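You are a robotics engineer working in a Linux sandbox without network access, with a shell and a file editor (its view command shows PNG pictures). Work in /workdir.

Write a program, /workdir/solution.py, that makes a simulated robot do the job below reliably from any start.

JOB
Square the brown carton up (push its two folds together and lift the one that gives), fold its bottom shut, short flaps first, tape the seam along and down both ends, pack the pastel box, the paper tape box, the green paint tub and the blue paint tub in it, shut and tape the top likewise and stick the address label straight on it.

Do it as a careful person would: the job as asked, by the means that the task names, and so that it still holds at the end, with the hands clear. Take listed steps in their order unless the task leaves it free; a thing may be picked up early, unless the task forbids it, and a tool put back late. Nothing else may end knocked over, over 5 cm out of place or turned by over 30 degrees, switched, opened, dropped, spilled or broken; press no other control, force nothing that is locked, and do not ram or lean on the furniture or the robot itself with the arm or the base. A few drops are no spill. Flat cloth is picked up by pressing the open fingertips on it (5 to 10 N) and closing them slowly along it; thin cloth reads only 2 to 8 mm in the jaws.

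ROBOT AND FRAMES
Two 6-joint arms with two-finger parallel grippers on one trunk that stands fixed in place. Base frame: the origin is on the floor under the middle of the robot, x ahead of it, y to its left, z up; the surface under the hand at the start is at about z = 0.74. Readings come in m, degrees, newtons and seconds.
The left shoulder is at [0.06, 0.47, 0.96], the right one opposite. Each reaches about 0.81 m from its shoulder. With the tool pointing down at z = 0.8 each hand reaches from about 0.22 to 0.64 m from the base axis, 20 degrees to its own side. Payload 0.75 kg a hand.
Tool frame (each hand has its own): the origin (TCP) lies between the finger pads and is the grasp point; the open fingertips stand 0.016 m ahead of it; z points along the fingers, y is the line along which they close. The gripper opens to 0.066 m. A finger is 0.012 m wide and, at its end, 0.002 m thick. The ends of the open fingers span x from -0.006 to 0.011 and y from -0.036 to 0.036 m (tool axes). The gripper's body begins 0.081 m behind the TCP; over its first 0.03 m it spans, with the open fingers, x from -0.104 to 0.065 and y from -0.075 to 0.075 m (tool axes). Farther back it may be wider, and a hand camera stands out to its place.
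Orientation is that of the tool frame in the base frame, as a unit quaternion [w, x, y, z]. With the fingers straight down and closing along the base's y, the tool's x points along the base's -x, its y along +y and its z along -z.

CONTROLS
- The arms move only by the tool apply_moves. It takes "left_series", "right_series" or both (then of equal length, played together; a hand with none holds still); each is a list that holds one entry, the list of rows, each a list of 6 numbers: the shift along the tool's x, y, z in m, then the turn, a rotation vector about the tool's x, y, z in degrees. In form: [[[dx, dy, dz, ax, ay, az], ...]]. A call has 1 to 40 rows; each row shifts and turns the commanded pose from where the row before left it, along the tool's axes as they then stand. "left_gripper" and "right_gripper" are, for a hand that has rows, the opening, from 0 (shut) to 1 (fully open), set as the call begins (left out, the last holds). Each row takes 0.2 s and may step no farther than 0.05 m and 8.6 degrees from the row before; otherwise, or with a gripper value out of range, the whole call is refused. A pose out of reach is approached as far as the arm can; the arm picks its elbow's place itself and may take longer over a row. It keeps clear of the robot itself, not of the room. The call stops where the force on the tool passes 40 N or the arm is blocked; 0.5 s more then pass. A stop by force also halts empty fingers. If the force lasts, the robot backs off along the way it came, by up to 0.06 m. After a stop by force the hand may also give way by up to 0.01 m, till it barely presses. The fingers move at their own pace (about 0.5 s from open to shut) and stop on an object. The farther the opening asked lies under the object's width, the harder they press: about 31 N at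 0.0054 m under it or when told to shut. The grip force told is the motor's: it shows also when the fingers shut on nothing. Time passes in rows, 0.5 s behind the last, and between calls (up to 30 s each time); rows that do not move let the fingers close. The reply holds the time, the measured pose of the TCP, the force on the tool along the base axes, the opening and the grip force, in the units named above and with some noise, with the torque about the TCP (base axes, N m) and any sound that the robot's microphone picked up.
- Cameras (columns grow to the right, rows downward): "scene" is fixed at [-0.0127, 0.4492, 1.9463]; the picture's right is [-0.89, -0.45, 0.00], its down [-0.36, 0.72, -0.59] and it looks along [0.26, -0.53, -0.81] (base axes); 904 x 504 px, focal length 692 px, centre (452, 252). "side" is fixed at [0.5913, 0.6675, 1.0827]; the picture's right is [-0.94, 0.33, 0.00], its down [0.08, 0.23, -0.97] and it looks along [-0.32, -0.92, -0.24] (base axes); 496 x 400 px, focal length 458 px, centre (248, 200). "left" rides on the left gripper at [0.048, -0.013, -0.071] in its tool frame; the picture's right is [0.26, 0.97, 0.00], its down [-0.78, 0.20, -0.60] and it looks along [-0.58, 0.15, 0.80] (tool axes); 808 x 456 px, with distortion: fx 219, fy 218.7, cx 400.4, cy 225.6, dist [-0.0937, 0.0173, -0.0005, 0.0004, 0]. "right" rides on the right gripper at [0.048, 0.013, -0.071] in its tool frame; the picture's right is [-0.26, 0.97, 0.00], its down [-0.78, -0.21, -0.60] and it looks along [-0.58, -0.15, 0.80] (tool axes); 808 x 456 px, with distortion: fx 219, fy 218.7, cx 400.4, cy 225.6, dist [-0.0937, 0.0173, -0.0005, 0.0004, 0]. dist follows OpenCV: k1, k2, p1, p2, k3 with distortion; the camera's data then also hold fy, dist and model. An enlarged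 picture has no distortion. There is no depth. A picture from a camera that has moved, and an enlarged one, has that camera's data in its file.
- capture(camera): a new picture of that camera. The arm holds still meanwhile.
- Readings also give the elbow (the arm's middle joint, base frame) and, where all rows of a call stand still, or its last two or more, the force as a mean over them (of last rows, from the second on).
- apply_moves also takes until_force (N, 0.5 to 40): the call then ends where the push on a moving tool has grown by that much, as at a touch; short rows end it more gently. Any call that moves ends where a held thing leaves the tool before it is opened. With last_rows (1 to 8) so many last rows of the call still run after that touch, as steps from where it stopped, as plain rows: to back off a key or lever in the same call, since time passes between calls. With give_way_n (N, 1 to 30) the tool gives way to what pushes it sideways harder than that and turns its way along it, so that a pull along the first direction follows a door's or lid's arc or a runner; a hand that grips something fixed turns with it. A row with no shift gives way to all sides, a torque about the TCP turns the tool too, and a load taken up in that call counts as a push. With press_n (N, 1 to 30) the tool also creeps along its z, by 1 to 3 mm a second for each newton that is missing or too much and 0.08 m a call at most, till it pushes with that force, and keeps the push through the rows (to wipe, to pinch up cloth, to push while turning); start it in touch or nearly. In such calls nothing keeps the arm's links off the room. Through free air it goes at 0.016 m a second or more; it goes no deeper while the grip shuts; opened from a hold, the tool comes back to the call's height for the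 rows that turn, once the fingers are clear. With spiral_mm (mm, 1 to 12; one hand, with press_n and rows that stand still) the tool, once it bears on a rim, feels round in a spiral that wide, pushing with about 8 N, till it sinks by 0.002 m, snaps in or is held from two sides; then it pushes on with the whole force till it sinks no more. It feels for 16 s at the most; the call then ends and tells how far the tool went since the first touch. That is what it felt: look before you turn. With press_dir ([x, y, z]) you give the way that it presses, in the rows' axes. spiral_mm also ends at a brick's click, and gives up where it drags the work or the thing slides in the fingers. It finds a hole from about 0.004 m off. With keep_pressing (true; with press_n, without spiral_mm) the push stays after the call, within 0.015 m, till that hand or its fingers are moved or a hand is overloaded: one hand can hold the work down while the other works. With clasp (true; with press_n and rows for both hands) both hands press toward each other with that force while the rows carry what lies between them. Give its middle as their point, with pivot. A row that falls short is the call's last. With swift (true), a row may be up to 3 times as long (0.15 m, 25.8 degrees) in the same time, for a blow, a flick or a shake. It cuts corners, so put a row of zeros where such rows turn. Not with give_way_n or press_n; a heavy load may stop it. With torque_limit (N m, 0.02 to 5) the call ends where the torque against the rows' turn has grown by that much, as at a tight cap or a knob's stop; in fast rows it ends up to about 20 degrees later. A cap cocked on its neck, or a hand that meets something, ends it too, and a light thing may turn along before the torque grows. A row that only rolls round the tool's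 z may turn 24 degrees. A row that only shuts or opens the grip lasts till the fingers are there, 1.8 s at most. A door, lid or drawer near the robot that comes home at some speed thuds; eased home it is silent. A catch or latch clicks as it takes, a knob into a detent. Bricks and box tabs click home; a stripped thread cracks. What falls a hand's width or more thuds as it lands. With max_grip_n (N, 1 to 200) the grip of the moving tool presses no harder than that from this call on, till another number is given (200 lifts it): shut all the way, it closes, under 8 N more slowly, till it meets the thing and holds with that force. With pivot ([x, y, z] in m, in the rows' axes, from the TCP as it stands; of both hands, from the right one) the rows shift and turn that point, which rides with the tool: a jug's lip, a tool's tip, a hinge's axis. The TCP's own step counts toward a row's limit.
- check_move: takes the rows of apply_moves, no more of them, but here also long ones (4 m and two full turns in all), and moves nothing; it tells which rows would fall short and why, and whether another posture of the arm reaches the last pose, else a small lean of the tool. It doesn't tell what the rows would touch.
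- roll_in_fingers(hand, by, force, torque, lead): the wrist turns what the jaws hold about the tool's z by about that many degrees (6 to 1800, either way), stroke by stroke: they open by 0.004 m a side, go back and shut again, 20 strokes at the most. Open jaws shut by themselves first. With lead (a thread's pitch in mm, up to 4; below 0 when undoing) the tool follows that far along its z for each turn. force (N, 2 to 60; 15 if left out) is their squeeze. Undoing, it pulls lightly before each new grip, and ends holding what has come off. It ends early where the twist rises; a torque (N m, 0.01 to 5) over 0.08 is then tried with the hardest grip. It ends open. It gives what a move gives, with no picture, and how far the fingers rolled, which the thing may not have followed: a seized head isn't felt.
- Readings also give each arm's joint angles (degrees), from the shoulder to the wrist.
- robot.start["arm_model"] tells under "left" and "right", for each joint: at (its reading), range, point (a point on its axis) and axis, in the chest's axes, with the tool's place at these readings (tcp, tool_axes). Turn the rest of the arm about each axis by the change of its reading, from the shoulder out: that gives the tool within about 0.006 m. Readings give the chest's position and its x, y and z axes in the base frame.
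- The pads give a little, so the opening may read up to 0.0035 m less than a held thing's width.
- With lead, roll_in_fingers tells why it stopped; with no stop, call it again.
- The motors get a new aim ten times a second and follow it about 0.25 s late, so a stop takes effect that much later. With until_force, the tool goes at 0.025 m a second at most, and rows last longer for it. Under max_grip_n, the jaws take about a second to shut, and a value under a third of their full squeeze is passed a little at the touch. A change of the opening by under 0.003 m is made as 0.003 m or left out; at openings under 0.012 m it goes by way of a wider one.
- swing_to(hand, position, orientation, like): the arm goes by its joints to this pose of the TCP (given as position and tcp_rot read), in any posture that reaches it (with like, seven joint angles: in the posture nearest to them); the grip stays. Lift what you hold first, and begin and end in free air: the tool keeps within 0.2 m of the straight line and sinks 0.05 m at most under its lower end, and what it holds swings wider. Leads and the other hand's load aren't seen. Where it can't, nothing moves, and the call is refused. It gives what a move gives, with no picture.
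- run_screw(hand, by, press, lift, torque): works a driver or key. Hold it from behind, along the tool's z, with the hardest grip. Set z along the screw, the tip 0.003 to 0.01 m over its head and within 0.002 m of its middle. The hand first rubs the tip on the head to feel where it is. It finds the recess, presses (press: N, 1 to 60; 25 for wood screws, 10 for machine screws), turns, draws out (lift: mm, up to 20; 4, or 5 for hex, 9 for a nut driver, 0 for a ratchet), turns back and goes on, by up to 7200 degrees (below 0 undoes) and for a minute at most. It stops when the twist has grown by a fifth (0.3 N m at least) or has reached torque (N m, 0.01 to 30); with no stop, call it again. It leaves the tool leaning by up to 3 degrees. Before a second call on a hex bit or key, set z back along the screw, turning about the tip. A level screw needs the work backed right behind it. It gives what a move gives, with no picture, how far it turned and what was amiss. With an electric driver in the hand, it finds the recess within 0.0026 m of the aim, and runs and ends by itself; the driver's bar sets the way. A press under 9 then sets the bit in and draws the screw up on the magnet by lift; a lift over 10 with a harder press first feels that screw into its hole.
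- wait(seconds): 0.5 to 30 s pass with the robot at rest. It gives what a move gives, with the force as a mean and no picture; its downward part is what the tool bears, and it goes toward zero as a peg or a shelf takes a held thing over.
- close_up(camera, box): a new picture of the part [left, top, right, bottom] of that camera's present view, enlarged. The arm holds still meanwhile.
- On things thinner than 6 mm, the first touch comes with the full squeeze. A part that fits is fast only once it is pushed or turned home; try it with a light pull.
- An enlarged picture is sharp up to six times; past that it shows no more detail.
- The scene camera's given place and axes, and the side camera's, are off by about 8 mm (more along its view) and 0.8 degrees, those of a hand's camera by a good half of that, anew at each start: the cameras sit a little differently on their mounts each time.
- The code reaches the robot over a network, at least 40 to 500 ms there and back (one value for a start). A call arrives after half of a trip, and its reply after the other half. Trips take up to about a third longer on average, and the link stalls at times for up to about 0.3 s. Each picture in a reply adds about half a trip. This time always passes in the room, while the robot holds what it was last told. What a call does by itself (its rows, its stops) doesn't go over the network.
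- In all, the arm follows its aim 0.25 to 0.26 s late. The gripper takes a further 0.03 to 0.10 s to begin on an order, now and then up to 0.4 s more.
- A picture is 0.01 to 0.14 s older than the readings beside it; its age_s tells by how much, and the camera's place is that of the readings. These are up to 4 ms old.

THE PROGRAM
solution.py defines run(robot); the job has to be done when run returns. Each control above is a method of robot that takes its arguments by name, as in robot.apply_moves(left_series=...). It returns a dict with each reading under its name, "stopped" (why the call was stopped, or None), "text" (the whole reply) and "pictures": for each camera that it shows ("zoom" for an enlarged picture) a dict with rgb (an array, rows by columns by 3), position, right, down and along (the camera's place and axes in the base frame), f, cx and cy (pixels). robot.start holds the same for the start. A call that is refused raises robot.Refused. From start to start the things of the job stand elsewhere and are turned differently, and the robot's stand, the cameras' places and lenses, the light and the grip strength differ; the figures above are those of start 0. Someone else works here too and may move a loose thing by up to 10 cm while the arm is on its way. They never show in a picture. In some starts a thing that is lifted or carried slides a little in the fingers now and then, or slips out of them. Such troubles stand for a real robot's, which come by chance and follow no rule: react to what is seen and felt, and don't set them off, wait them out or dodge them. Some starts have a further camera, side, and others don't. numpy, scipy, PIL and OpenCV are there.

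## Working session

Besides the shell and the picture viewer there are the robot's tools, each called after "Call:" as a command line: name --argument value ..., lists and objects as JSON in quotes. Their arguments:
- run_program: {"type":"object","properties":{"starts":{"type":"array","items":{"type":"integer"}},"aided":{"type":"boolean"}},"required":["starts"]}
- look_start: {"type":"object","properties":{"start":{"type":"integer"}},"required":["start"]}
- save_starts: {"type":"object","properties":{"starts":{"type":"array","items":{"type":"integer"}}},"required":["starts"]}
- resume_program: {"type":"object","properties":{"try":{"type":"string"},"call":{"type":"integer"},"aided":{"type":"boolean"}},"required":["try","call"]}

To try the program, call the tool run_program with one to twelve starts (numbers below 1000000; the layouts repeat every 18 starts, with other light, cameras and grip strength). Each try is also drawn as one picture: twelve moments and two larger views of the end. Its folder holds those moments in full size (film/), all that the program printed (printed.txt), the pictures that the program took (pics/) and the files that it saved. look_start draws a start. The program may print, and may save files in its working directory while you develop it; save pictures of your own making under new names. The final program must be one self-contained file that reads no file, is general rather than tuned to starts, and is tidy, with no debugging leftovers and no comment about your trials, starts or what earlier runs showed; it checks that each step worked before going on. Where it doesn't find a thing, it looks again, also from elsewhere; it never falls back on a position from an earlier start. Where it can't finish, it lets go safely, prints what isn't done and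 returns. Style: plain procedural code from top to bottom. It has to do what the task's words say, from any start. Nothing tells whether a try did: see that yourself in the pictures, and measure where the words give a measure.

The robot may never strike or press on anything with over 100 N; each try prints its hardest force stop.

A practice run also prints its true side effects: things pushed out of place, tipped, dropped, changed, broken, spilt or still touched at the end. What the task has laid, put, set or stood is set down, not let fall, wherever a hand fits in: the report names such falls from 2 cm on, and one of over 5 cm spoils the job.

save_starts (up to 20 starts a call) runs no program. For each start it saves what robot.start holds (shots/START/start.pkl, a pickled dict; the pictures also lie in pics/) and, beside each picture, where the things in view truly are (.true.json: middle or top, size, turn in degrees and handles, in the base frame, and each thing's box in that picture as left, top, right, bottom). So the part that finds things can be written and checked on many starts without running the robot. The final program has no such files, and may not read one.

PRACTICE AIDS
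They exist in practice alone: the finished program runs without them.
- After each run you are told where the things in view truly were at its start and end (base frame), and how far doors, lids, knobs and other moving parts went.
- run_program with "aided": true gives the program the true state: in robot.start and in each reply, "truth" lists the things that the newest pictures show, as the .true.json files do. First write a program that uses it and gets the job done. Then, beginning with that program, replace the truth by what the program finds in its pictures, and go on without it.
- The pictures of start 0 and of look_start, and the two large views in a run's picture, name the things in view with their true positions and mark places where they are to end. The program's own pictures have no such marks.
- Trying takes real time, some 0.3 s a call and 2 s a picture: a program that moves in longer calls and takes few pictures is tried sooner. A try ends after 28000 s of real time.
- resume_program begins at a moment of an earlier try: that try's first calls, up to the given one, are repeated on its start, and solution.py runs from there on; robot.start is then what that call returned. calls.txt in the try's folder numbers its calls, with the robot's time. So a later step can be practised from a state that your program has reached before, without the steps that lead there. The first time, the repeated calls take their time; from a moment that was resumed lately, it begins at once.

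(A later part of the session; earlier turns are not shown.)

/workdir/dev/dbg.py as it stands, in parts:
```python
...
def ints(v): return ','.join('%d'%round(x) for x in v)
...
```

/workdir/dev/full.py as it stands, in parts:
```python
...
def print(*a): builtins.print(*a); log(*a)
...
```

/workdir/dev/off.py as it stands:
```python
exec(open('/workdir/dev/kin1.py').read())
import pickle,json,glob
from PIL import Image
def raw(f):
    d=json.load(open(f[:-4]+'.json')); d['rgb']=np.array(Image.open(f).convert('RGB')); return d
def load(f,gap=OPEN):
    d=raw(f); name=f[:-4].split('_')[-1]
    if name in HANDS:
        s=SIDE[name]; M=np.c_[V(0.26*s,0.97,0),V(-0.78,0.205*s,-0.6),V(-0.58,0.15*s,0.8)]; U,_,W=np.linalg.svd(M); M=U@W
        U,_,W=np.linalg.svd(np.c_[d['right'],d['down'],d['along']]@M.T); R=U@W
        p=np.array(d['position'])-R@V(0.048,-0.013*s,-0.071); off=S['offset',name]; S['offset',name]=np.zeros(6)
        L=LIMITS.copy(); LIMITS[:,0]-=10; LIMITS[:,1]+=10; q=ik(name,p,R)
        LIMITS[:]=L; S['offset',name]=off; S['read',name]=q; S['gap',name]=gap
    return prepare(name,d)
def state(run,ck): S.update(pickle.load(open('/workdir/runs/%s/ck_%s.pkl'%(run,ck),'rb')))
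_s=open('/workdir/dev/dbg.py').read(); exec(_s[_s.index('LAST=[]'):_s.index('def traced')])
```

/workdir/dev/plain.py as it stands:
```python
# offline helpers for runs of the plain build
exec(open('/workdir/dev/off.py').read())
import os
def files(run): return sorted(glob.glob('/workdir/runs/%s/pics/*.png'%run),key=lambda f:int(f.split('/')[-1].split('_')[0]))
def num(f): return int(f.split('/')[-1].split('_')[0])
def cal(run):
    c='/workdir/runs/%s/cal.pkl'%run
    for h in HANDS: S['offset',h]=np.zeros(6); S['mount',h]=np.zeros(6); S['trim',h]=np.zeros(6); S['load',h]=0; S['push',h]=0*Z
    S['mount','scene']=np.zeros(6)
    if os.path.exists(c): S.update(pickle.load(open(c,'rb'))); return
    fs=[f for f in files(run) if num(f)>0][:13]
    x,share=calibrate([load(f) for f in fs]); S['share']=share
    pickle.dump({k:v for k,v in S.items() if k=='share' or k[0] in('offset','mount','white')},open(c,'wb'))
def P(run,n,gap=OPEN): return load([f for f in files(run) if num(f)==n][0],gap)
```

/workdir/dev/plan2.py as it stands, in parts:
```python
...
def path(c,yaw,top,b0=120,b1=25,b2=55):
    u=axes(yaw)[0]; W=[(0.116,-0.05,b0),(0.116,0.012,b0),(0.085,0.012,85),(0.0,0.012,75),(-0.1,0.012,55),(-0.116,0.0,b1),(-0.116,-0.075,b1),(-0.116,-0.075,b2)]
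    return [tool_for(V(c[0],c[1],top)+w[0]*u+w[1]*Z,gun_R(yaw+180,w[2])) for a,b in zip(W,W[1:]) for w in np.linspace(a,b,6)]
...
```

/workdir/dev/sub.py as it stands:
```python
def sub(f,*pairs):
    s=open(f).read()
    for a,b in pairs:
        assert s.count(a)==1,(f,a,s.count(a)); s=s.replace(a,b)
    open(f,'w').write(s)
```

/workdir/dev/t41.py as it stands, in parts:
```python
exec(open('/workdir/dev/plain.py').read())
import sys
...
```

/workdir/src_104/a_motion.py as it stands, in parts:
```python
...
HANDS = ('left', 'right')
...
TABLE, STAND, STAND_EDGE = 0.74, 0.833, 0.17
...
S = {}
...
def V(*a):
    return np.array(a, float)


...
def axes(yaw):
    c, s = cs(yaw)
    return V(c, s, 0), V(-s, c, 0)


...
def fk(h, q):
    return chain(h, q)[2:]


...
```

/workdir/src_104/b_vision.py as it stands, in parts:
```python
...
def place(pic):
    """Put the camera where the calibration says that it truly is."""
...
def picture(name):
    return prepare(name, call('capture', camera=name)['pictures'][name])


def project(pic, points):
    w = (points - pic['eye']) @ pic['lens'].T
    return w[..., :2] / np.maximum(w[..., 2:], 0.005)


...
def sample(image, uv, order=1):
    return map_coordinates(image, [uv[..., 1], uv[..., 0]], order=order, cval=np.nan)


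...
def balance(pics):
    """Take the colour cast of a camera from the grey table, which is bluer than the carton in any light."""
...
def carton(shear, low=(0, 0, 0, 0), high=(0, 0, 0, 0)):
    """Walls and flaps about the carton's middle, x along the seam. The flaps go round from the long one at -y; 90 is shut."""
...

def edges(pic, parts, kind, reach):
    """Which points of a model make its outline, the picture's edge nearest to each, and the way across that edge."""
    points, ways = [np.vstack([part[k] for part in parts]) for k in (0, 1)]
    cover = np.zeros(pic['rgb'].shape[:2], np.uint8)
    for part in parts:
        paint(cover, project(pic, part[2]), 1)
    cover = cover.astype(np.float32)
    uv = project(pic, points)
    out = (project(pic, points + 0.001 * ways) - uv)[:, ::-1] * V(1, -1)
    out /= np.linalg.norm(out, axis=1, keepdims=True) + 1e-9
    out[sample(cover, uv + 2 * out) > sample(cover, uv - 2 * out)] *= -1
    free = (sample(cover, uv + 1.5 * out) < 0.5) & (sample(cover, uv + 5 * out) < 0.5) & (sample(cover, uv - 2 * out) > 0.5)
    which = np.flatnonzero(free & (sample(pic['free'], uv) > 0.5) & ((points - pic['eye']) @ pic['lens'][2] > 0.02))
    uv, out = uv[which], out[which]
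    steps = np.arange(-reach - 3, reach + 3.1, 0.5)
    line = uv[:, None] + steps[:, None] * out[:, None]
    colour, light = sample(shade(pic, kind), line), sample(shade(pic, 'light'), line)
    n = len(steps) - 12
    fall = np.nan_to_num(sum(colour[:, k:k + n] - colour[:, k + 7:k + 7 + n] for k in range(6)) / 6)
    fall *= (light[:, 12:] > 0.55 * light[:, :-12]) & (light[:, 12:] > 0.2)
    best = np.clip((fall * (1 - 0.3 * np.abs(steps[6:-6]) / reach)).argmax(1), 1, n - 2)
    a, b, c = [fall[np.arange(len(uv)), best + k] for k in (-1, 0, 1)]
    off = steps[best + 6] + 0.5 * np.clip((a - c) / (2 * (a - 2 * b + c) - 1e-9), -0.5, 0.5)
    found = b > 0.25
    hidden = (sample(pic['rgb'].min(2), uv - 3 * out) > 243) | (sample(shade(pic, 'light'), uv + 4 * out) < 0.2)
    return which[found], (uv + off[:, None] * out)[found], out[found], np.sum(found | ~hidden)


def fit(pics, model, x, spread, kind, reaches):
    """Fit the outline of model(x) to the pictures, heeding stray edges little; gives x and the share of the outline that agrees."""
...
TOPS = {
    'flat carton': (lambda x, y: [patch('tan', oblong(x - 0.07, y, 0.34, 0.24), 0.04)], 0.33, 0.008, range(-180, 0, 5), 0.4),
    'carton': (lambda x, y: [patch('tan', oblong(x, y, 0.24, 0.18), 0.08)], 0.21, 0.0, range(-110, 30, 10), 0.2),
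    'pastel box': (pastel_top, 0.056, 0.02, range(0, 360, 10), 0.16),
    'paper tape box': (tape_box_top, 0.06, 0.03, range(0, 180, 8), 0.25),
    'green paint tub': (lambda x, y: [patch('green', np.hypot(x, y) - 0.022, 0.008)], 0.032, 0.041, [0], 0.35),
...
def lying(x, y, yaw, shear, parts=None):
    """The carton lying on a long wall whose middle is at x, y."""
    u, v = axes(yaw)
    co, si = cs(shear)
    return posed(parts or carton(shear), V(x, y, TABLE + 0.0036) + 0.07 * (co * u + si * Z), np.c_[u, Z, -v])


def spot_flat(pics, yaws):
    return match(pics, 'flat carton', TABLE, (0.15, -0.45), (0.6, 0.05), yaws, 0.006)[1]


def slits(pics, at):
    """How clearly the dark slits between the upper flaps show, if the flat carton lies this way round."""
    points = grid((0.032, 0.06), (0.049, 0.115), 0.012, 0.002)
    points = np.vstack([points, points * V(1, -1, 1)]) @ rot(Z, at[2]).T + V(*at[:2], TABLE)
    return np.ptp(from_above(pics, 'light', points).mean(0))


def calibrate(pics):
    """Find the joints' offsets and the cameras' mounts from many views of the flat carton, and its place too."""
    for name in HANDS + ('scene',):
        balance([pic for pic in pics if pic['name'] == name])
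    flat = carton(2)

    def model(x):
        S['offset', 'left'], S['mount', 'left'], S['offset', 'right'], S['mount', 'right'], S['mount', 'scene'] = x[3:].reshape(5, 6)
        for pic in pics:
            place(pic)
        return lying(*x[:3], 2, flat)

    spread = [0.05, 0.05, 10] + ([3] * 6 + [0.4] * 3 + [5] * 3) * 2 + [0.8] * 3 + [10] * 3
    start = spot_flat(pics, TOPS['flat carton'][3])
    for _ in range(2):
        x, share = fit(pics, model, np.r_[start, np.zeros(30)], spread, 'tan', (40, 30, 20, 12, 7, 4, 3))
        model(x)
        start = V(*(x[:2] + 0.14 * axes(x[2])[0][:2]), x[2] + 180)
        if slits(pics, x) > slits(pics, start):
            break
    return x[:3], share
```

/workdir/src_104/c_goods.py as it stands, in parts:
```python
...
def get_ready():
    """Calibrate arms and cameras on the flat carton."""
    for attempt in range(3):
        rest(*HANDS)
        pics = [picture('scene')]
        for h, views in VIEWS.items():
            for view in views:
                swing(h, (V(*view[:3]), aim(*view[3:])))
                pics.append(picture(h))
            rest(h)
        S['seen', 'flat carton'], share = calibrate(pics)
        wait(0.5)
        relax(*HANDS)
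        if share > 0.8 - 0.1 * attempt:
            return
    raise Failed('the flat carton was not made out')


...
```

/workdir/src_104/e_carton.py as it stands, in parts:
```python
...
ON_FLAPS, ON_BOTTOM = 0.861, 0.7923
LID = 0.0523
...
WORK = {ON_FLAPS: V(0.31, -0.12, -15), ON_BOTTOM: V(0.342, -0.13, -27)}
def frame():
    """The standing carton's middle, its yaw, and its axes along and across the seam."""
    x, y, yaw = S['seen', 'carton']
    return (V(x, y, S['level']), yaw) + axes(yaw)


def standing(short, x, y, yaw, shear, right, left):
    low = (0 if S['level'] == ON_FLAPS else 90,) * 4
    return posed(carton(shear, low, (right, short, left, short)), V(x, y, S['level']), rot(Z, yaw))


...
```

View /workdir/pics/b.png

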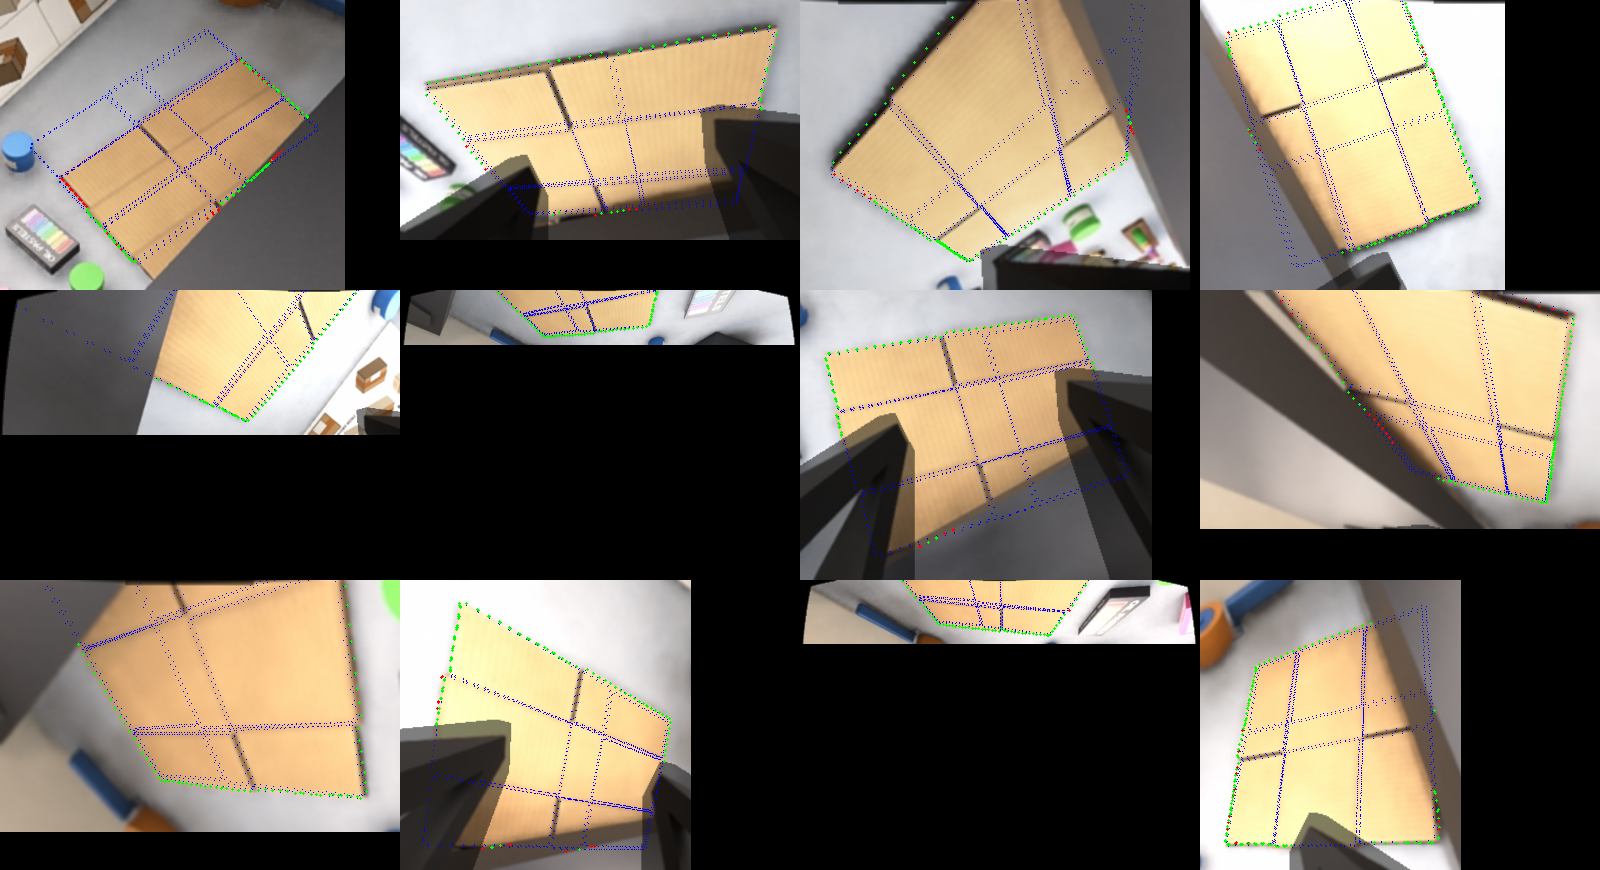

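View /workdir/pics/a.png

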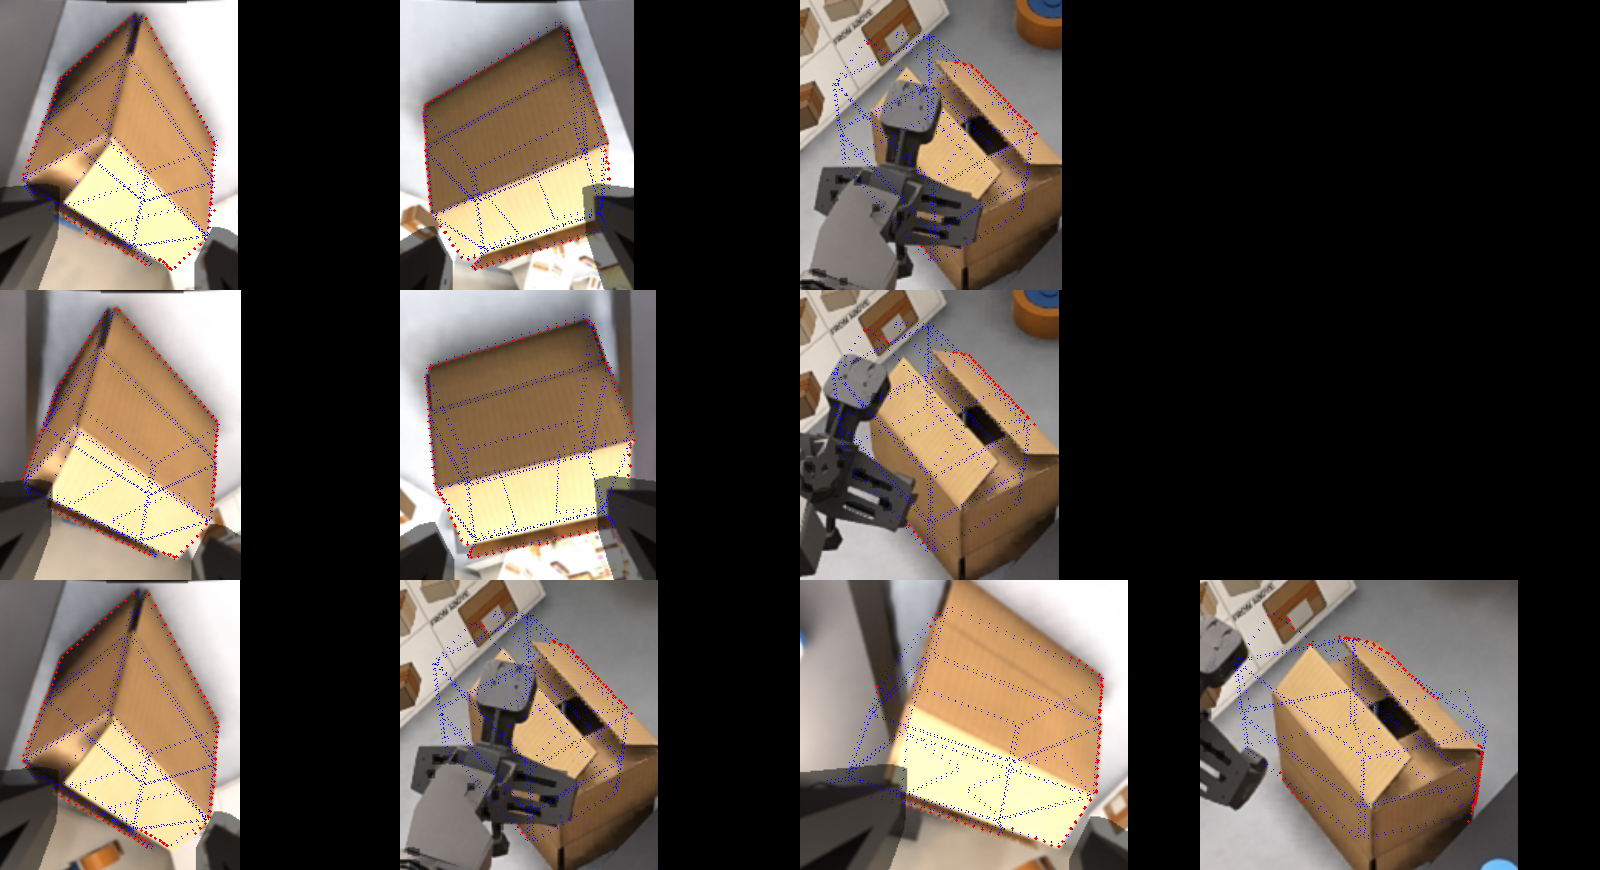

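```bash
cd /workdir && cat dev/sub.py; python3 - <<'E'
import sys; sys.path.insert(0,'dev')
from sub import sub
sub('src/b_vision.py',
("""    which = np.flatnonzero(free & (sample(pic['free'], uv) > 0.5) & ((points - pic['eye']) @ pic['lens'][2] > 0.02))
""","""    rays = points - pic['eye']
    over_stand = pic['eye'] + rays * (pic['eye'][2] - STAND) / np.maximum(-rays[:, 2:], 0.001)
    free &= (points[:, 2] > STAND) | (over_stand[:, 0] > STAND_EDGE)
    which = np.flatnonzero(free & (sample(pic['free'], uv) > 0.5) & (rays @ pic['lens'][2] > 0.02))
"""),
("""def calibrate(pics):
    \"\"\"Find the joints' offsets and the cameras' mounts from many views of the flat carton, and its place too.\"\"\"
    for name in HANDS + ('scene',):
        balance([pic for pic in pics if pic['name'] == name])
    flat = carton(2)

    def model(x):
        S['offset', 'left'], S['mount', 'left'], S['offset', 'right'], S['mount', 'right'], S['mount', 'scene'] = x[3:].reshape(5, 6)
        for pic in pics:
            place(pic)
        return lying(*x[:3], 2, flat)

    spread = [0.05, 0.05, 10] + ([3] * 6 + [0.4] * 3 + [5] * 3) * 2 + [0.8] * 3 + [10] * 3
    start = spot_flat(pics, TOPS['flat carton'][3])
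    for _ in range(2):
        x, share = fit(pics, model, np.r_[start, np.zeros(30)], spread, 'tan', (40, 30, 20, 12, 7, 4, 3))
        model(x)
        start = V(*(x[:2] + 0.14 * axes(x[2])[0][:2]), x[2] + 180)
        if slits(pics, x) > slits(pics, start):
            break
    return x[:3], share
""","""def calibrate_scene(pic, parts):
    \"\"\"Find the scene camera's mount from its view of a thing whose place is known.\"\"\"
    def model(x):
        S['mount', 'scene'] = x
        place(pic)
        return parts

    tilts = [V(a, b, 0, 0, 0, 0) for a, b in product((0, -1, 1), repeat=2)]
    fits = [fit([pic], model, tilt, [0.8] * 3 + [10] * 3, 'tan', (14, 8, 4, 3)) for tilt in tilts]
    model(max(fits, key=lambda found: found[1] - 0.03 * np.linalg.norm(found[0][:2]))[0])


def calibrate(scene, pics):
    \"\"\"Find the joints' offsets and the cameras' mounts from many views of the flat carton, and its place too.\"\"\"
    for name in HANDS:
        balance([pic for pic in pics if pic['name'] == name])
    balance([scene])
    flat = carton(2)

    def model(x):
        S['offset', 'left'], S['mount', 'left'], S['offset', 'right'], S['mount', 'right'] = x[3:].reshape(4, 6)
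        for pic in pics:
            place(pic)
        return lying(*x[:3], 2, flat)

    spread = [0.05, 0.05, 10] + ([3] * 6 + [0.4] * 3 + [5] * 3) * 2
    start = spot_flat([scene] + pics, TOPS['flat carton'][3])
    for _ in range(2):
        x, share = fit(pics, model, np.r_[start, np.zeros(24)], spread, 'tan', (40, 30, 20, 12, 7, 4, 3))
        calibrate_scene(scene, model(x))
        start = V(*(x[:2] + 0.14 * axes(x[2])[0][:2]), x[2] + 180)
        if slits([scene] + pics, x) > slits([scene] + pics, start):
            break
    return x[:3], share
"""))
sub('src/c_goods.py',("        pics = [picture('scene')]\n        for h, views","        scene, pics = picture('scene'), []\n        for h, views"),("calibrate(pics)","calibrate(scene, pics)"))
E
sed -i "s/x,share=calibrate(\[load(f) for f in fs\])/ps=[load(f) for f in fs]; x,share=calibrate(ps[0],ps[1:])/" dev/plain.py
cat > dev/t42.py <<'E'
exec(open('/workdir/dev/plain.py').read())
import sys,time
new=calibrate; new_edges=edges
_o=open('/workdir/src_104/b_vision.py').read(); G={}
exec(_o[_o.index('def calibrate'):].replace('def calibrate','def old_cal'))
exec(_o[_o.index('def edges'):_o.index('def fit')].replace('def edges','def old_edges'))
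for run in sys.argv[1:]:
    fs=[f for f in files(run) if num(f)>0][:13]; out=[]
    for which in(0,1):
        for h in HANDS: S['offset',h]=np.zeros(6); S['mount',h]=np.zeros(6)
        S['mount','scene']=np.zeros(6); ps=[load(f) for f in fs]; t=time.time()
        edges=new_edges if which else old_edges
        x,share=new(ps[0],ps[1:]) if which else old_cal(ps)
        parts=lying(*x,2); w,at,o,n=new_edges(ps[0],parts,'tan',3); allp=np.vstack([k[0] for k in parts])
        good=(np.abs(((project(ps[0],allp[w])-at)*o).sum(1))<1.5).sum()
        tips=[fk(h,V(*q)+S['offset',h])[0] for h,q in(('left',(50,20,60,0,90,50)),('right',(50,20,60,0,90,50)))]
        out.append((x,share,good/n,project(ps[0],np.array([V(0.33,-0.12,0.9),V(0.45,0.1,0.75),V(0.4,-0.5,0.77)])),np.array(tips)-V(*x[:2],0),S['mount','scene'].copy(),time.time()-t))
        if which: pickle.dump({k:v for k,v in S.items() if k[0] in('offset','mount','white')}|{'share':share},open('/workdir/runs/%s/cal.pkl'%run,'wb'))
    a,b=out
    print(run[4:],'share %.2f %.2f scene %.2f %.2f'%(a[1],b[1],a[2],b[2]),'dx',ints((b[0]-a[0])*V(1000,1000,1)),'px',ints((b[3]-a[3]).ravel()),'tips',ints(1000*(b[4]-a[4]).ravel()),b[5].round(1),'t %.1f %.1f'%(a[6],b[6]),flush=True)
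E
(python3 dev/t42.py 104_start16{2,3,4,5,6,7} 103_start15{0,1,2,3,4,5} > /tmp/o1 2>&1 &  python3 dev/t42.py 104_start1{68,69,70,71,72,73} 103_start1{56,57,58,59,60,61} > /tmp/o2 2>&1; wait); cat /tmp/o1 /tmp/o2
```

```text
def sub(f,*pairs):
    s=open(f).read()
    for a,b in pairs:
        assert s.count(a)==1,(f,a,s.count(a)); s=s.replace(a,b)
    open(f,'w').write(s)
start162 share 0.96 0.95 scene 0.99 0.99 dx 0,0,0 px 0,0,0,0,0,0 tips 0,0,0,0,0,0 [ 0.1  0.1 -0.6  4.2  0.3 -9.7] t 9.2 7.6
start163 share 0.89 0.91 scene 0.80 0.79 dx 0,0,0 px 0,0,0,0,0,0 tips 0,0,0,0,0,0 [  0.3  -0.4   0.5  -9.   -0.8 -18.9] t 12.3 10.1
start164 share 0.98 0.97 scene 0.98 0.99 dx 0,0,0 px 1,0,0,0,0,0 tips 0,0,0,0,0,0 [ -0.3  -0.1   0.5  -5.    1.4 -13.5] t 7.8 11.3
start165 share 0.94 0.94 scene 1.00 1.00 dx 0,0,0 px 0,0,0,0,0,0 tips 0,0,0,0,0,0 [ -0.4  -0.   -0.5  11.6  -5.5 -23.4] t 10.0 7.8
start166 share 0.98 0.98 scene 0.96 1.00 dx 0,0,0 px 0,0,0,0,0,0 tips 0,0,0,0,0,0 [ -0.9  -0.2  -0.1 -11.8  -8.   -8.9] t 8.9 8.9
start167 share 0.97 0.96 scene 1.00 1.00 dx 0,0,0 px 0,0,0,0,0,0 tips 0,0,0,0,0,0 [  0.1  -0.2  -1.9 -23.   -1.1 -16.8] t 8.2 8.4
start150 share 0.98 0.98 scene 1.00 1.00 dx 0,0,0 px 0,0,0,0,0,0 tips 0,0,0,0,0,0 [  0.5   0.   -0.2   5.2 -10.8  -0.7] t 10.4 8.0
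start151 share 0.96 0.96 scene 0.96 0.92 dx 0,0,0 px 0,1,1,0,0,0 tips 0,0,0,0,0,0 [-0.2  0.3 -0.1  3.7  5.5  4.2] t 9.7 8.1
start152 share 0.72 0.81 scene 0.97 0.98 dx 0,0,0 px 0,0,0,1,0,0 tips 0,0,0,0,0,0 [ 0.2  0.7 -0.2 -4.7 -1.8  0.5] t 13.8 10.4
start153 share 0.98 0.98 scene 1.00 0.99 dx 0,0,0 px 0,0,0,0,0,0 tips 0,0,0,0,0,0 [-0.8 -0.6 -0.1 -2.2 -1.9 -6.2] t 11.4 10.5
start154 share 0.91 0.91 scene 0.97 0.97 dx 0,0,0 px 0,0,0,0,0,0 tips 0,0,0,0,0,0 [  0.7  -0.7   0.3 -13.1   1.9 -10.3] t 11.9 12.0
start155 share 0.98 0.98 scene 0.98 0.99 dx 0,0,0 px 0,-1,1,0,0,0 tips 0,0,0,0,0,0 [ -0.2  -0.5  -0.5  -4.7  -7.2 -11.1] t 10.5 8.6
start168 share 0.97 0.97 scene 1.00 1.00 dx 0,0,0 px 0,0,0,0,0,0 tips 0,0,0,0,0,0 [ -0.8  -0.1  -0.1  18.5   2.5 -10. ] t 10.1 9.3
start169 share 0.98 0.98 scene 1.00 1.00 dx 0,0,0 px 0,0,0,0,0,0 tips 0,0,0,0,0,0 [  0.   -0.1   0.6   3.6   2.6 -15.6] t 13.2 12.4
start170 share 0.69 0.83 scene 0.27 1.00 dx 0,0,0 px 22,20,20,18,25,19 tips 0,0,0,0,0,0 [ 0.3  0.1  0.9 -3.2 -5.4 -7.2] t 14.9 9.8
start171 share 0.96 0.97 scene 0.74 0.79 dx 0,0,0 px 0,0,0,0,0,0 tips 0,0,0,0,0,0 [-0.8 -0.5  0.6  1.8 13.1 -9.8] t 8.9 8.5
start172 share 0.94 0.93 scene 0.98 0.99 dx 0,0,0 px 0,0,0,0,0,0 tips 0,0,0,0,0,0 [-0.2 -0.1 -0.6  8.3 -7.2 -4.8] t 10.3 9.3
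start173 share 0.98 0.98 scene 1.00 0.99 dx 0,0,0 px 0,0,0,0,0,0 tips 0,0,0,0,0,0 [  0.6   0.6  -1.6   9.4  -3.9 -15.1] t 9.8 7.0
start156 share 0.93 0.94 scene 0.94 0.94 dx 0,0,0 px 0,0,0,0,0,0 tips 0,0,0,0,0,0 [ -0.1  -0.    0.6  -5.5  11.1 -10.9] t 7.4 10.5
start157 share 0.99 0.99 scene 1.00 1.00 dx 0,0,0 px 0,0,1,0,0,0 tips 0,0,0,0,0,0 [-0.  -0.1 -1.   5.2  6.6 -5.6] t 11.6 11.4
start158 share 0.93 0.93 scene 0.94 0.93 dx 0,0,0 px 0,0,0,0,0,0 tips 0,0,0,0,0,0 [-0.2 -1.2  0.6 -9.2 -4.5 -6.9] t 11.6 8.3
start159 share 0.90 0.92 scene 0.93 0.93 dx 0,0,0 px 0,0,0,0,0,0 tips 0,0,0,0,0,0 [ 0.5  0.7  0.9 -5.2  2.2 -5.8] t 24.2 24.5
start160 share 0.97 0.97 scene 1.00 1.00 dx 0,0,0 px -1,0,0,0,0,0 tips 0,0,0,0,0,0 [ -0.4   0.1  -0.6  -2.8  -6.  -18.2] t 6.8 5.7
start161 share 0.97 0.97 scene 1.00 1.00 dx 0,0,0 px 0,0,0,0,0,0 tips 0,0,0,0,0,0 [-0.  -0.1  0.2 12.2  1.6  0. ] t 5.9 5.9
```

```bash
cd /workdir; cat dev/tails.py; for r in 162 166; do ls runs/104_start$r/pics/*.png | sed 's/.*\///; s/.png//; s/_left/l/; s/_right/r/; s/_scene/S/' | awk '$1+0>=230' | tr '\n' ' '; echo; done
```

```text
import sys
exec(open('/workdir/dev/off.py').read())
rows=[]
for run in sys.argv[1:]:
    fs=sorted(glob.glob('/workdir/runs/%s/pics/*_zoom.png'%run)); ims=[]
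    for f,ck in ((fs[0],'6'),(fs[-1],'12')):
        try: state(run,ck)
        except Exception: continue
        d=raw(f); mount=S['mount','scene']
        K=np.array([[d['f'],0,d['cx']],[0,d['f'],d['cy']],[0,0,1]]); pic=dict(name='scene',K=K,told=(np.array(d['position']),np.c_[d['right'],d['down'],d['along']])); place(pic)
        c,yaw,u,v=frame()
        a,b=np.meshgrid(np.arange(-0.075,0.075,0.001),np.arange(-0.02,0.11,0.001))
        im=cv2.remap(d['rgb'],np.float32(project(pic,c+LID*Z-0.1036*u-a[...,None]*v-b[...,None]*Z)),None,cv2.INTER_LINEAR).astype(np.float32)
        im=np.clip(im*200/np.percentile(im[40:110,10:140,0],60),0,255).astype(np.uint8).copy()
        for k in range(11): cv2.line(im,(0,20+10*k),(8 if k%5 else 20,20+10*k),(255,0,0),1)
        cv2.putText(im,run[:3]+' '+run[9:]+' '+ck,(2,12),0,0.4,(255,0,0),1); ims.append(im)
    rows+=ims+[0*rows[0] if rows else 0*ims[0]]*(2-len(ims))
while len(rows)%8: rows.append(0*rows[0])
cv2.imwrite('/workdir/pics/a.png',np.vstack([np.hstack(rows[k:k+8]) for k in range(0,len(rows),8)])[...,::-1])
231l 232r 233S 257l 258r 259S 268l 269r 270S 283l 284r 285S 288r 294r 296l 297S 310r 317r 337r 361l 362r 363S 366r 371l 372r 373S 393l 394r 395S 410l 411r 412S 416r 419r 435r 439r 455r 458r 474r 477r 492l 493r 494S 527l 528r 529S 544l 545r 546S 549r 559r 561l 562S 574r 583r 606r 630l 631r 632S 637l 639l 647l 649r 650S 688r 690r 
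231l 232r 233S 236l 237r 238S 255l 256r 257S 281l 282r 283S 286l 287r 288S 306l 307r 308S 339l 340r 341S 360l 361r 362S 389l 390r 391S 401l 402r 403S 416l 417r 418S 420r 429r 431l 432S 442r 449r 473r 497l 498r 499S 501r 505l 506r 507S 526l 527r 528S 543l 544r 545S 549r 552r 569r 572r 591r 594r 612r 616r 631l 632r 633S 659l 661r 662S 674l 675r 676S 679r 695r 696S 698r 700r 711r 723r 730r 732l 733S 745r 755r 775r 798l 799r 800S 805l 807l 816l 818r 819S 859r 861r 
```

```bash
cd /workdir && cat src/g_pack.py
```

```text
# ------------------------------------------------------------------ packing

# Each thing's place in the carton: along and across the seam, the height that it stands on, and the hand's tilt.
PACKING = {
    'pastel box': (0.059, 0.016, 0.750, 22),
    'paper tape box': (-0.002, 0.016, 0.7436, 0),
    'green paint tub': (-0.002, 0.040, 0.7736, 0),
    'blue paint tub': (-0.002, -0.008, 0.7736, 0),
}


def lower_in(name):
    """Set what the right hand holds into the carton. False if it was lost on the way."""
    c, yaw, u, v = frame()
    (_, width, height, _), (along, across, base, tilt) = GOODS[name], PACKING[name]
    R, point = rot(v, -tilt) @ aim(yaw + 90, 10), c + along * u + across * v
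    low = base + (height - BITE) * cs(tilt)[0] + width / 2 * cs(tilt)[1]
    at = lambda z: put(V(*point[:2], z), R)
    swing('right', at(0.97))
    go('right', at(low + 0.1))
    settle('right')
    if not holds('right', width):
        release('right', width + 0.008)
        go('right', at(0.97))
        return False
    go('right', at(low + 0.02), step=0.012)
    go('right', at(low), step=0.004)
    release('right', width + 0.008)
    go('right', at(low + 0.02), step=0.007)
    go('right', at(0.97), step=0.015)
    S['seen', name] = V(*point[:2], yaw + 90)
    return True


def pack(name):
    for attempt in range(8):
        rest('left')
        c, _, u, v = frame()
        if not find('right', name, base_of(name), attempt):
            survey([name], attempt + 1)
        elif oblong(*(S['seen', name][:2] - c[:2]) @ np.c_[u, v][:2], 0.2, 0.14) < 0:
            return
        elif base_of(name) == TABLE:
            park(name)
        else:
            way = 90 + wrap(S['seen', name][2] - 90, 180) if 'box' in name else 90
            if grasp('right', name, aim(way, 10)) and lower_in(name):
                return
    raise Failed('the %s could not be packed' % name)


def pack_all():
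    for name in PACKING:
        pack(name)
    S['long'] = find_carton(0, S['long']).min()


# ---------------------------------------------------------------- the label

def take_label():
    """Pinch the end that stands out over the feeder and draw the label off. Gives the hand's axes in the label's."""
    for attempt in range(5):
        rise('left', 1.0, grip=OPEN)
        for _ in range(2):
            x, y, yaw = S['seen', 'address label']
            pic = look_at('left', V(x, y, 0.815) - 0.02 * axes(yaw + 90)[0], 0.13, yaw + 90 - 15 * attempt, 25)
            seen = spot([pic], 'address label')
        if not seen:
            survey(['address label'], attempt)
            continue
        S['seen', 'label outline'] = S['seen', 'address label']
        spot([pic], 'label outline', TABLE, 0.015)
        x, y, yaw = S['seen', 'label outline']
        w = axes(yaw + 90)[0]
        askew = np.clip(-108 - yaw, -20, 12)
        R, end = rot(Z, yaw + 90) @ rot(Y, 22) @ aim(askew, 90, 90), V(x, y, 0.815) - 0.029 * w
        back = -0.04 * axes(yaw + 90 + askew)[0]
        swing('left', put(end + back + 0.13 * Z, R), grip=0.03)
        go('left', put(end + back + 0.005 * Z, R))
        settle('left')
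        go('left', put(end, R), step=0.008)
        go('left', grip=0, hold=3, max_grip_n=200)
        go('left', put(end - 0.03 * w + 0.005 * Z, R), put(end - 0.07 * w + 0.02 * Z, R), step=0.005)
        go('left', put(end - 0.08 * w + 0.15 * Z, R), step=0.015)
        left_over = match([picture('left')], 'address label', TABLE, V(x, y) - 0.03, V(x, y) + 0.03, [yaw], 0.002)[0]
        if left_over < TOPS['address label'][4] or S['gap', 'left'] > 0.0002:
            return rot(Y, 35) @ aim(askew, 90, 90)
    raise Failed('the address label could not be taken')


def dab(point, R):
    """Press a fingertip on the lid. The push comes with a last short move, or the joints' friction would swallow it."""
    go('right', put(point + 0.012 * Z, R, LOW))
    go('right', put(point + 0.001 * Z, R, LOW), step=0.004)
    S['push', 'right'] = -7 * Z
    go('right', put(point - 0.003 * Z, R, LOW), step=0.002, hold=1)


def ease_off():
    S['push', 'right'] = 0 * Z
    shift('right', 0.015 * Z, step=0.008)


def lay_label(middle, yaw, held):
    """Lay the label's free end on the lid, hold that down, let go and press the rest."""
    u, v = axes(yaw)
    R, press = rot(Z, yaw) @ held, rot(v, 12) @ aim(yaw + 90, 15)
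    at = lambda up, back=0.0: put(middle + (0.049 - back - np.sqrt(0.074 ** 2 - (1.05 * up) ** 2)) * u + up * Z, R)
    swing('left', (at(0.052)[0] + 0.05 * Z, R))
    go('left', (at(0.052)[0] + 0.012 * Z, R))
    settle('left')
    go('left', *[at(up) for up in (0.05, 0.042, 0.035, 0.028)], step=0.004)
    swing('right', put(middle + 0.033 * u + 0.08 * Z, press, LOW), grip=0)
    settle('right')
    dab(middle + 0.033 * u, press)
    ease_off()
    dab(middle + 0.02 * u, press)
    go('left', grip=0.008, hold=2)
    go('left', at(0.032, 0.03), step=0.005)
    go('left', (at(0.032, 0.06)[0] + 0.06 * Z, R), (at(0.032, 0.08)[0] + 0.1 * (Z + v), R))
    ease_off()
    for along in (0.005, -0.01, -0.024, -0.037):
        dab(middle + along * u, press)
        ease_off()
    rest('right')


def stick_label():
    """Stick the label on the lid beside the seam. Should it stay on the finger, pinch it and lay it again."""
    rest('right')
    held = take_label()
    for _ in range(3):
        find_carton(95, 90, ('right',))
        c, yaw, u, v = frame()
        middle = c + LID * Z + 0.032 * v
        lay_label(middle, yaw, held)
        S['seen', 'stuck label'] = V(*middle[:2], yaw)
        views = ((yaw + 60, 0), (yaw + 90, 20), (yaw + 30, 15))
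        if any(spot([look_at('right', middle, 0.15, *view)], 'stuck label', middle[2], 0.025) for view in views):
            if abs(wrap(S['seen', 'stuck label'][2] - yaw, 180)) > 8:
                raise Failed('the label sits askew')
            return
        go('left', grip=0, hold=3)
    raise Failed('the label is not seen on the lid')
```

```bash
cd /workdir && cat > dev/chk.py <<'E'
# rectified lids and near walls of plain runs -> pics/a.png
exec(open('/workdir/dev/plain.py').read())
import sys
def rect(pic,P3):
    im=cv2.remap(pic['rgb'],np.float32(project(pic,P3)),None,cv2.INTER_CUBIC)
    h,w=im.shape[:2]; return np.clip(im*205/np.percentile(im[h//4:-h//4,w//8:-w//8,0],60),0,255).astype(np.uint8).copy()
def views(pics,level,start,lidpic=None):
    S['level']=level
    x,share=fit(pics,lambda x:standing(95,*x),[*start,90,90,90],[0.02,0.02,10,5,12,12],'tan',(30,18,10,5,3)); S['seen','carton']=x[:3]
    c,yaw,u,v=frame(); top=c+LID*Z; out=[]
    a,b=np.meshgrid(np.arange(-0.115,0.115,0.001),np.arange(-0.08,0.08,0.001))
    out.append(rect(lidpic or pics[-1],top+a[...,None]*u-b[...,None]*v))
    a,b=np.meshgrid(np.arange(-0.08,0.08,0.001),np.arange(-0.02,0.14,0.001))
    for p in pics[-2:]:
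        im=rect(p,top-0.1036*u-a[...,None]*v-b[...,None]*Z)
        for k in range(11): cv2.line(im,(0,20+10*k),(8 if k%5 else 20,20+10*k),(255,0,0),1)
        out.append(im)
    return out,x,share
rows=[]
for run in sys.argv[1:]:
    cal(run); fs=[f for f in files(run) if 'zoom' not in f]; kind=''.join(f.split('_')[-1][0] for f in fs); n=[num(f) for f in fs]
    pairs=[k for k in range(1,len(fs)-2) if kind[k:k+2]=='ls' and n[k+1]==n[k]+1 and n[k]>200 and kind[k+2]=='r' and kind[k-1]=='r']
    after=[kind.index('lrs',k+2) for k in pairs if 'lrs' in kind[k+2:]]
    sets=[[load(f) for f in fs[k:k+3]] for k in after]; lev=[ON_FLAPS if p[0]['eye'][2]>sets[-1][0]['eye'][2]+0.03 else ON_BOTTOM for p in sets]
    bottom=[p for p,l in zip(sets,lev) if l==ON_FLAPS][-1]
    a,xa,sa=views(bottom,ON_FLAPS,WORK[ON_FLAPS])
    k=[k for k in range(after[-1]+3,len(fs)-2) if kind[k:k+2]=='rs' and n[k+1]==n[k]+1][0]
    b,xb,sb=views(sets[-1],ON_BOTTOM,WORK[ON_BOTTOM]); c,_,_=views(sets[-1],ON_BOTTOM,WORK[ON_BOTTOM],load(fs[k+2]))
    print(run,'tapings',[int(l==ON_FLAPS) for l in lev],'B',ints(xa*V(1e3,1e3,1,1,1,1)),'T',ints(xb*V(1e3,1e3,1,1,1,1)))
    row=np.hstack(a+b+c[:1]); cv2.putText(row,run[9:],(2,12),0,0.45,(255,0,0),1); rows.append(row)
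for k in range(0,len(rows),6): cv2.imwrite('/workdir/pics/%s.png'%'ab'[k//6],np.vstack(rows[k:k+6])[...,::-1])
E
rm -f pics/a.png pics/b.png; python3 dev/chk.py 104_start1{62,63,64,65,66,67,68,69,71,73}
```

```text
104_start162 tapings [1, 0] B 310,-123,-16,88,90,89 T 338,-129,-29,94,92,86
104_start163 tapings [1, 0] B 310,-124,-16,89,86,93 T 336,-128,-29,94,87,84
104_start164 tapings [1, 0] B 315,-124,-17,88,84,85 T 339,-124,-29,93,87,86
104_start165 tapings [1, 0] B 315,-122,-18,88,87,87 T 341,-125,-30,94,87,85
104_start166 tapings [1, 0] B 312,-120,-16,87,90,97 T 340,-126,-30,93,87,87
104_start167 tapings [1, 0] B 316,-121,-14,89,85,80 T 340,-128,-29,94,87,84
104_start168 tapings [1, 0] B 315,-121,-17,89,87,91 T 342,-130,-29,94,88,85
104_start169 tapings [1, 0] B 313,-126,-16,88,89,91 T 339,-132,-29,94,87,85
104_start171 tapings [1, 0] B 317,-122,-15,87,75,87 T 340,-127,-31,93,85,85
104_start173 tapings [1, 0] B 315,-126,-15,88,84,93 T 340,-130,-29,94,91,88
```

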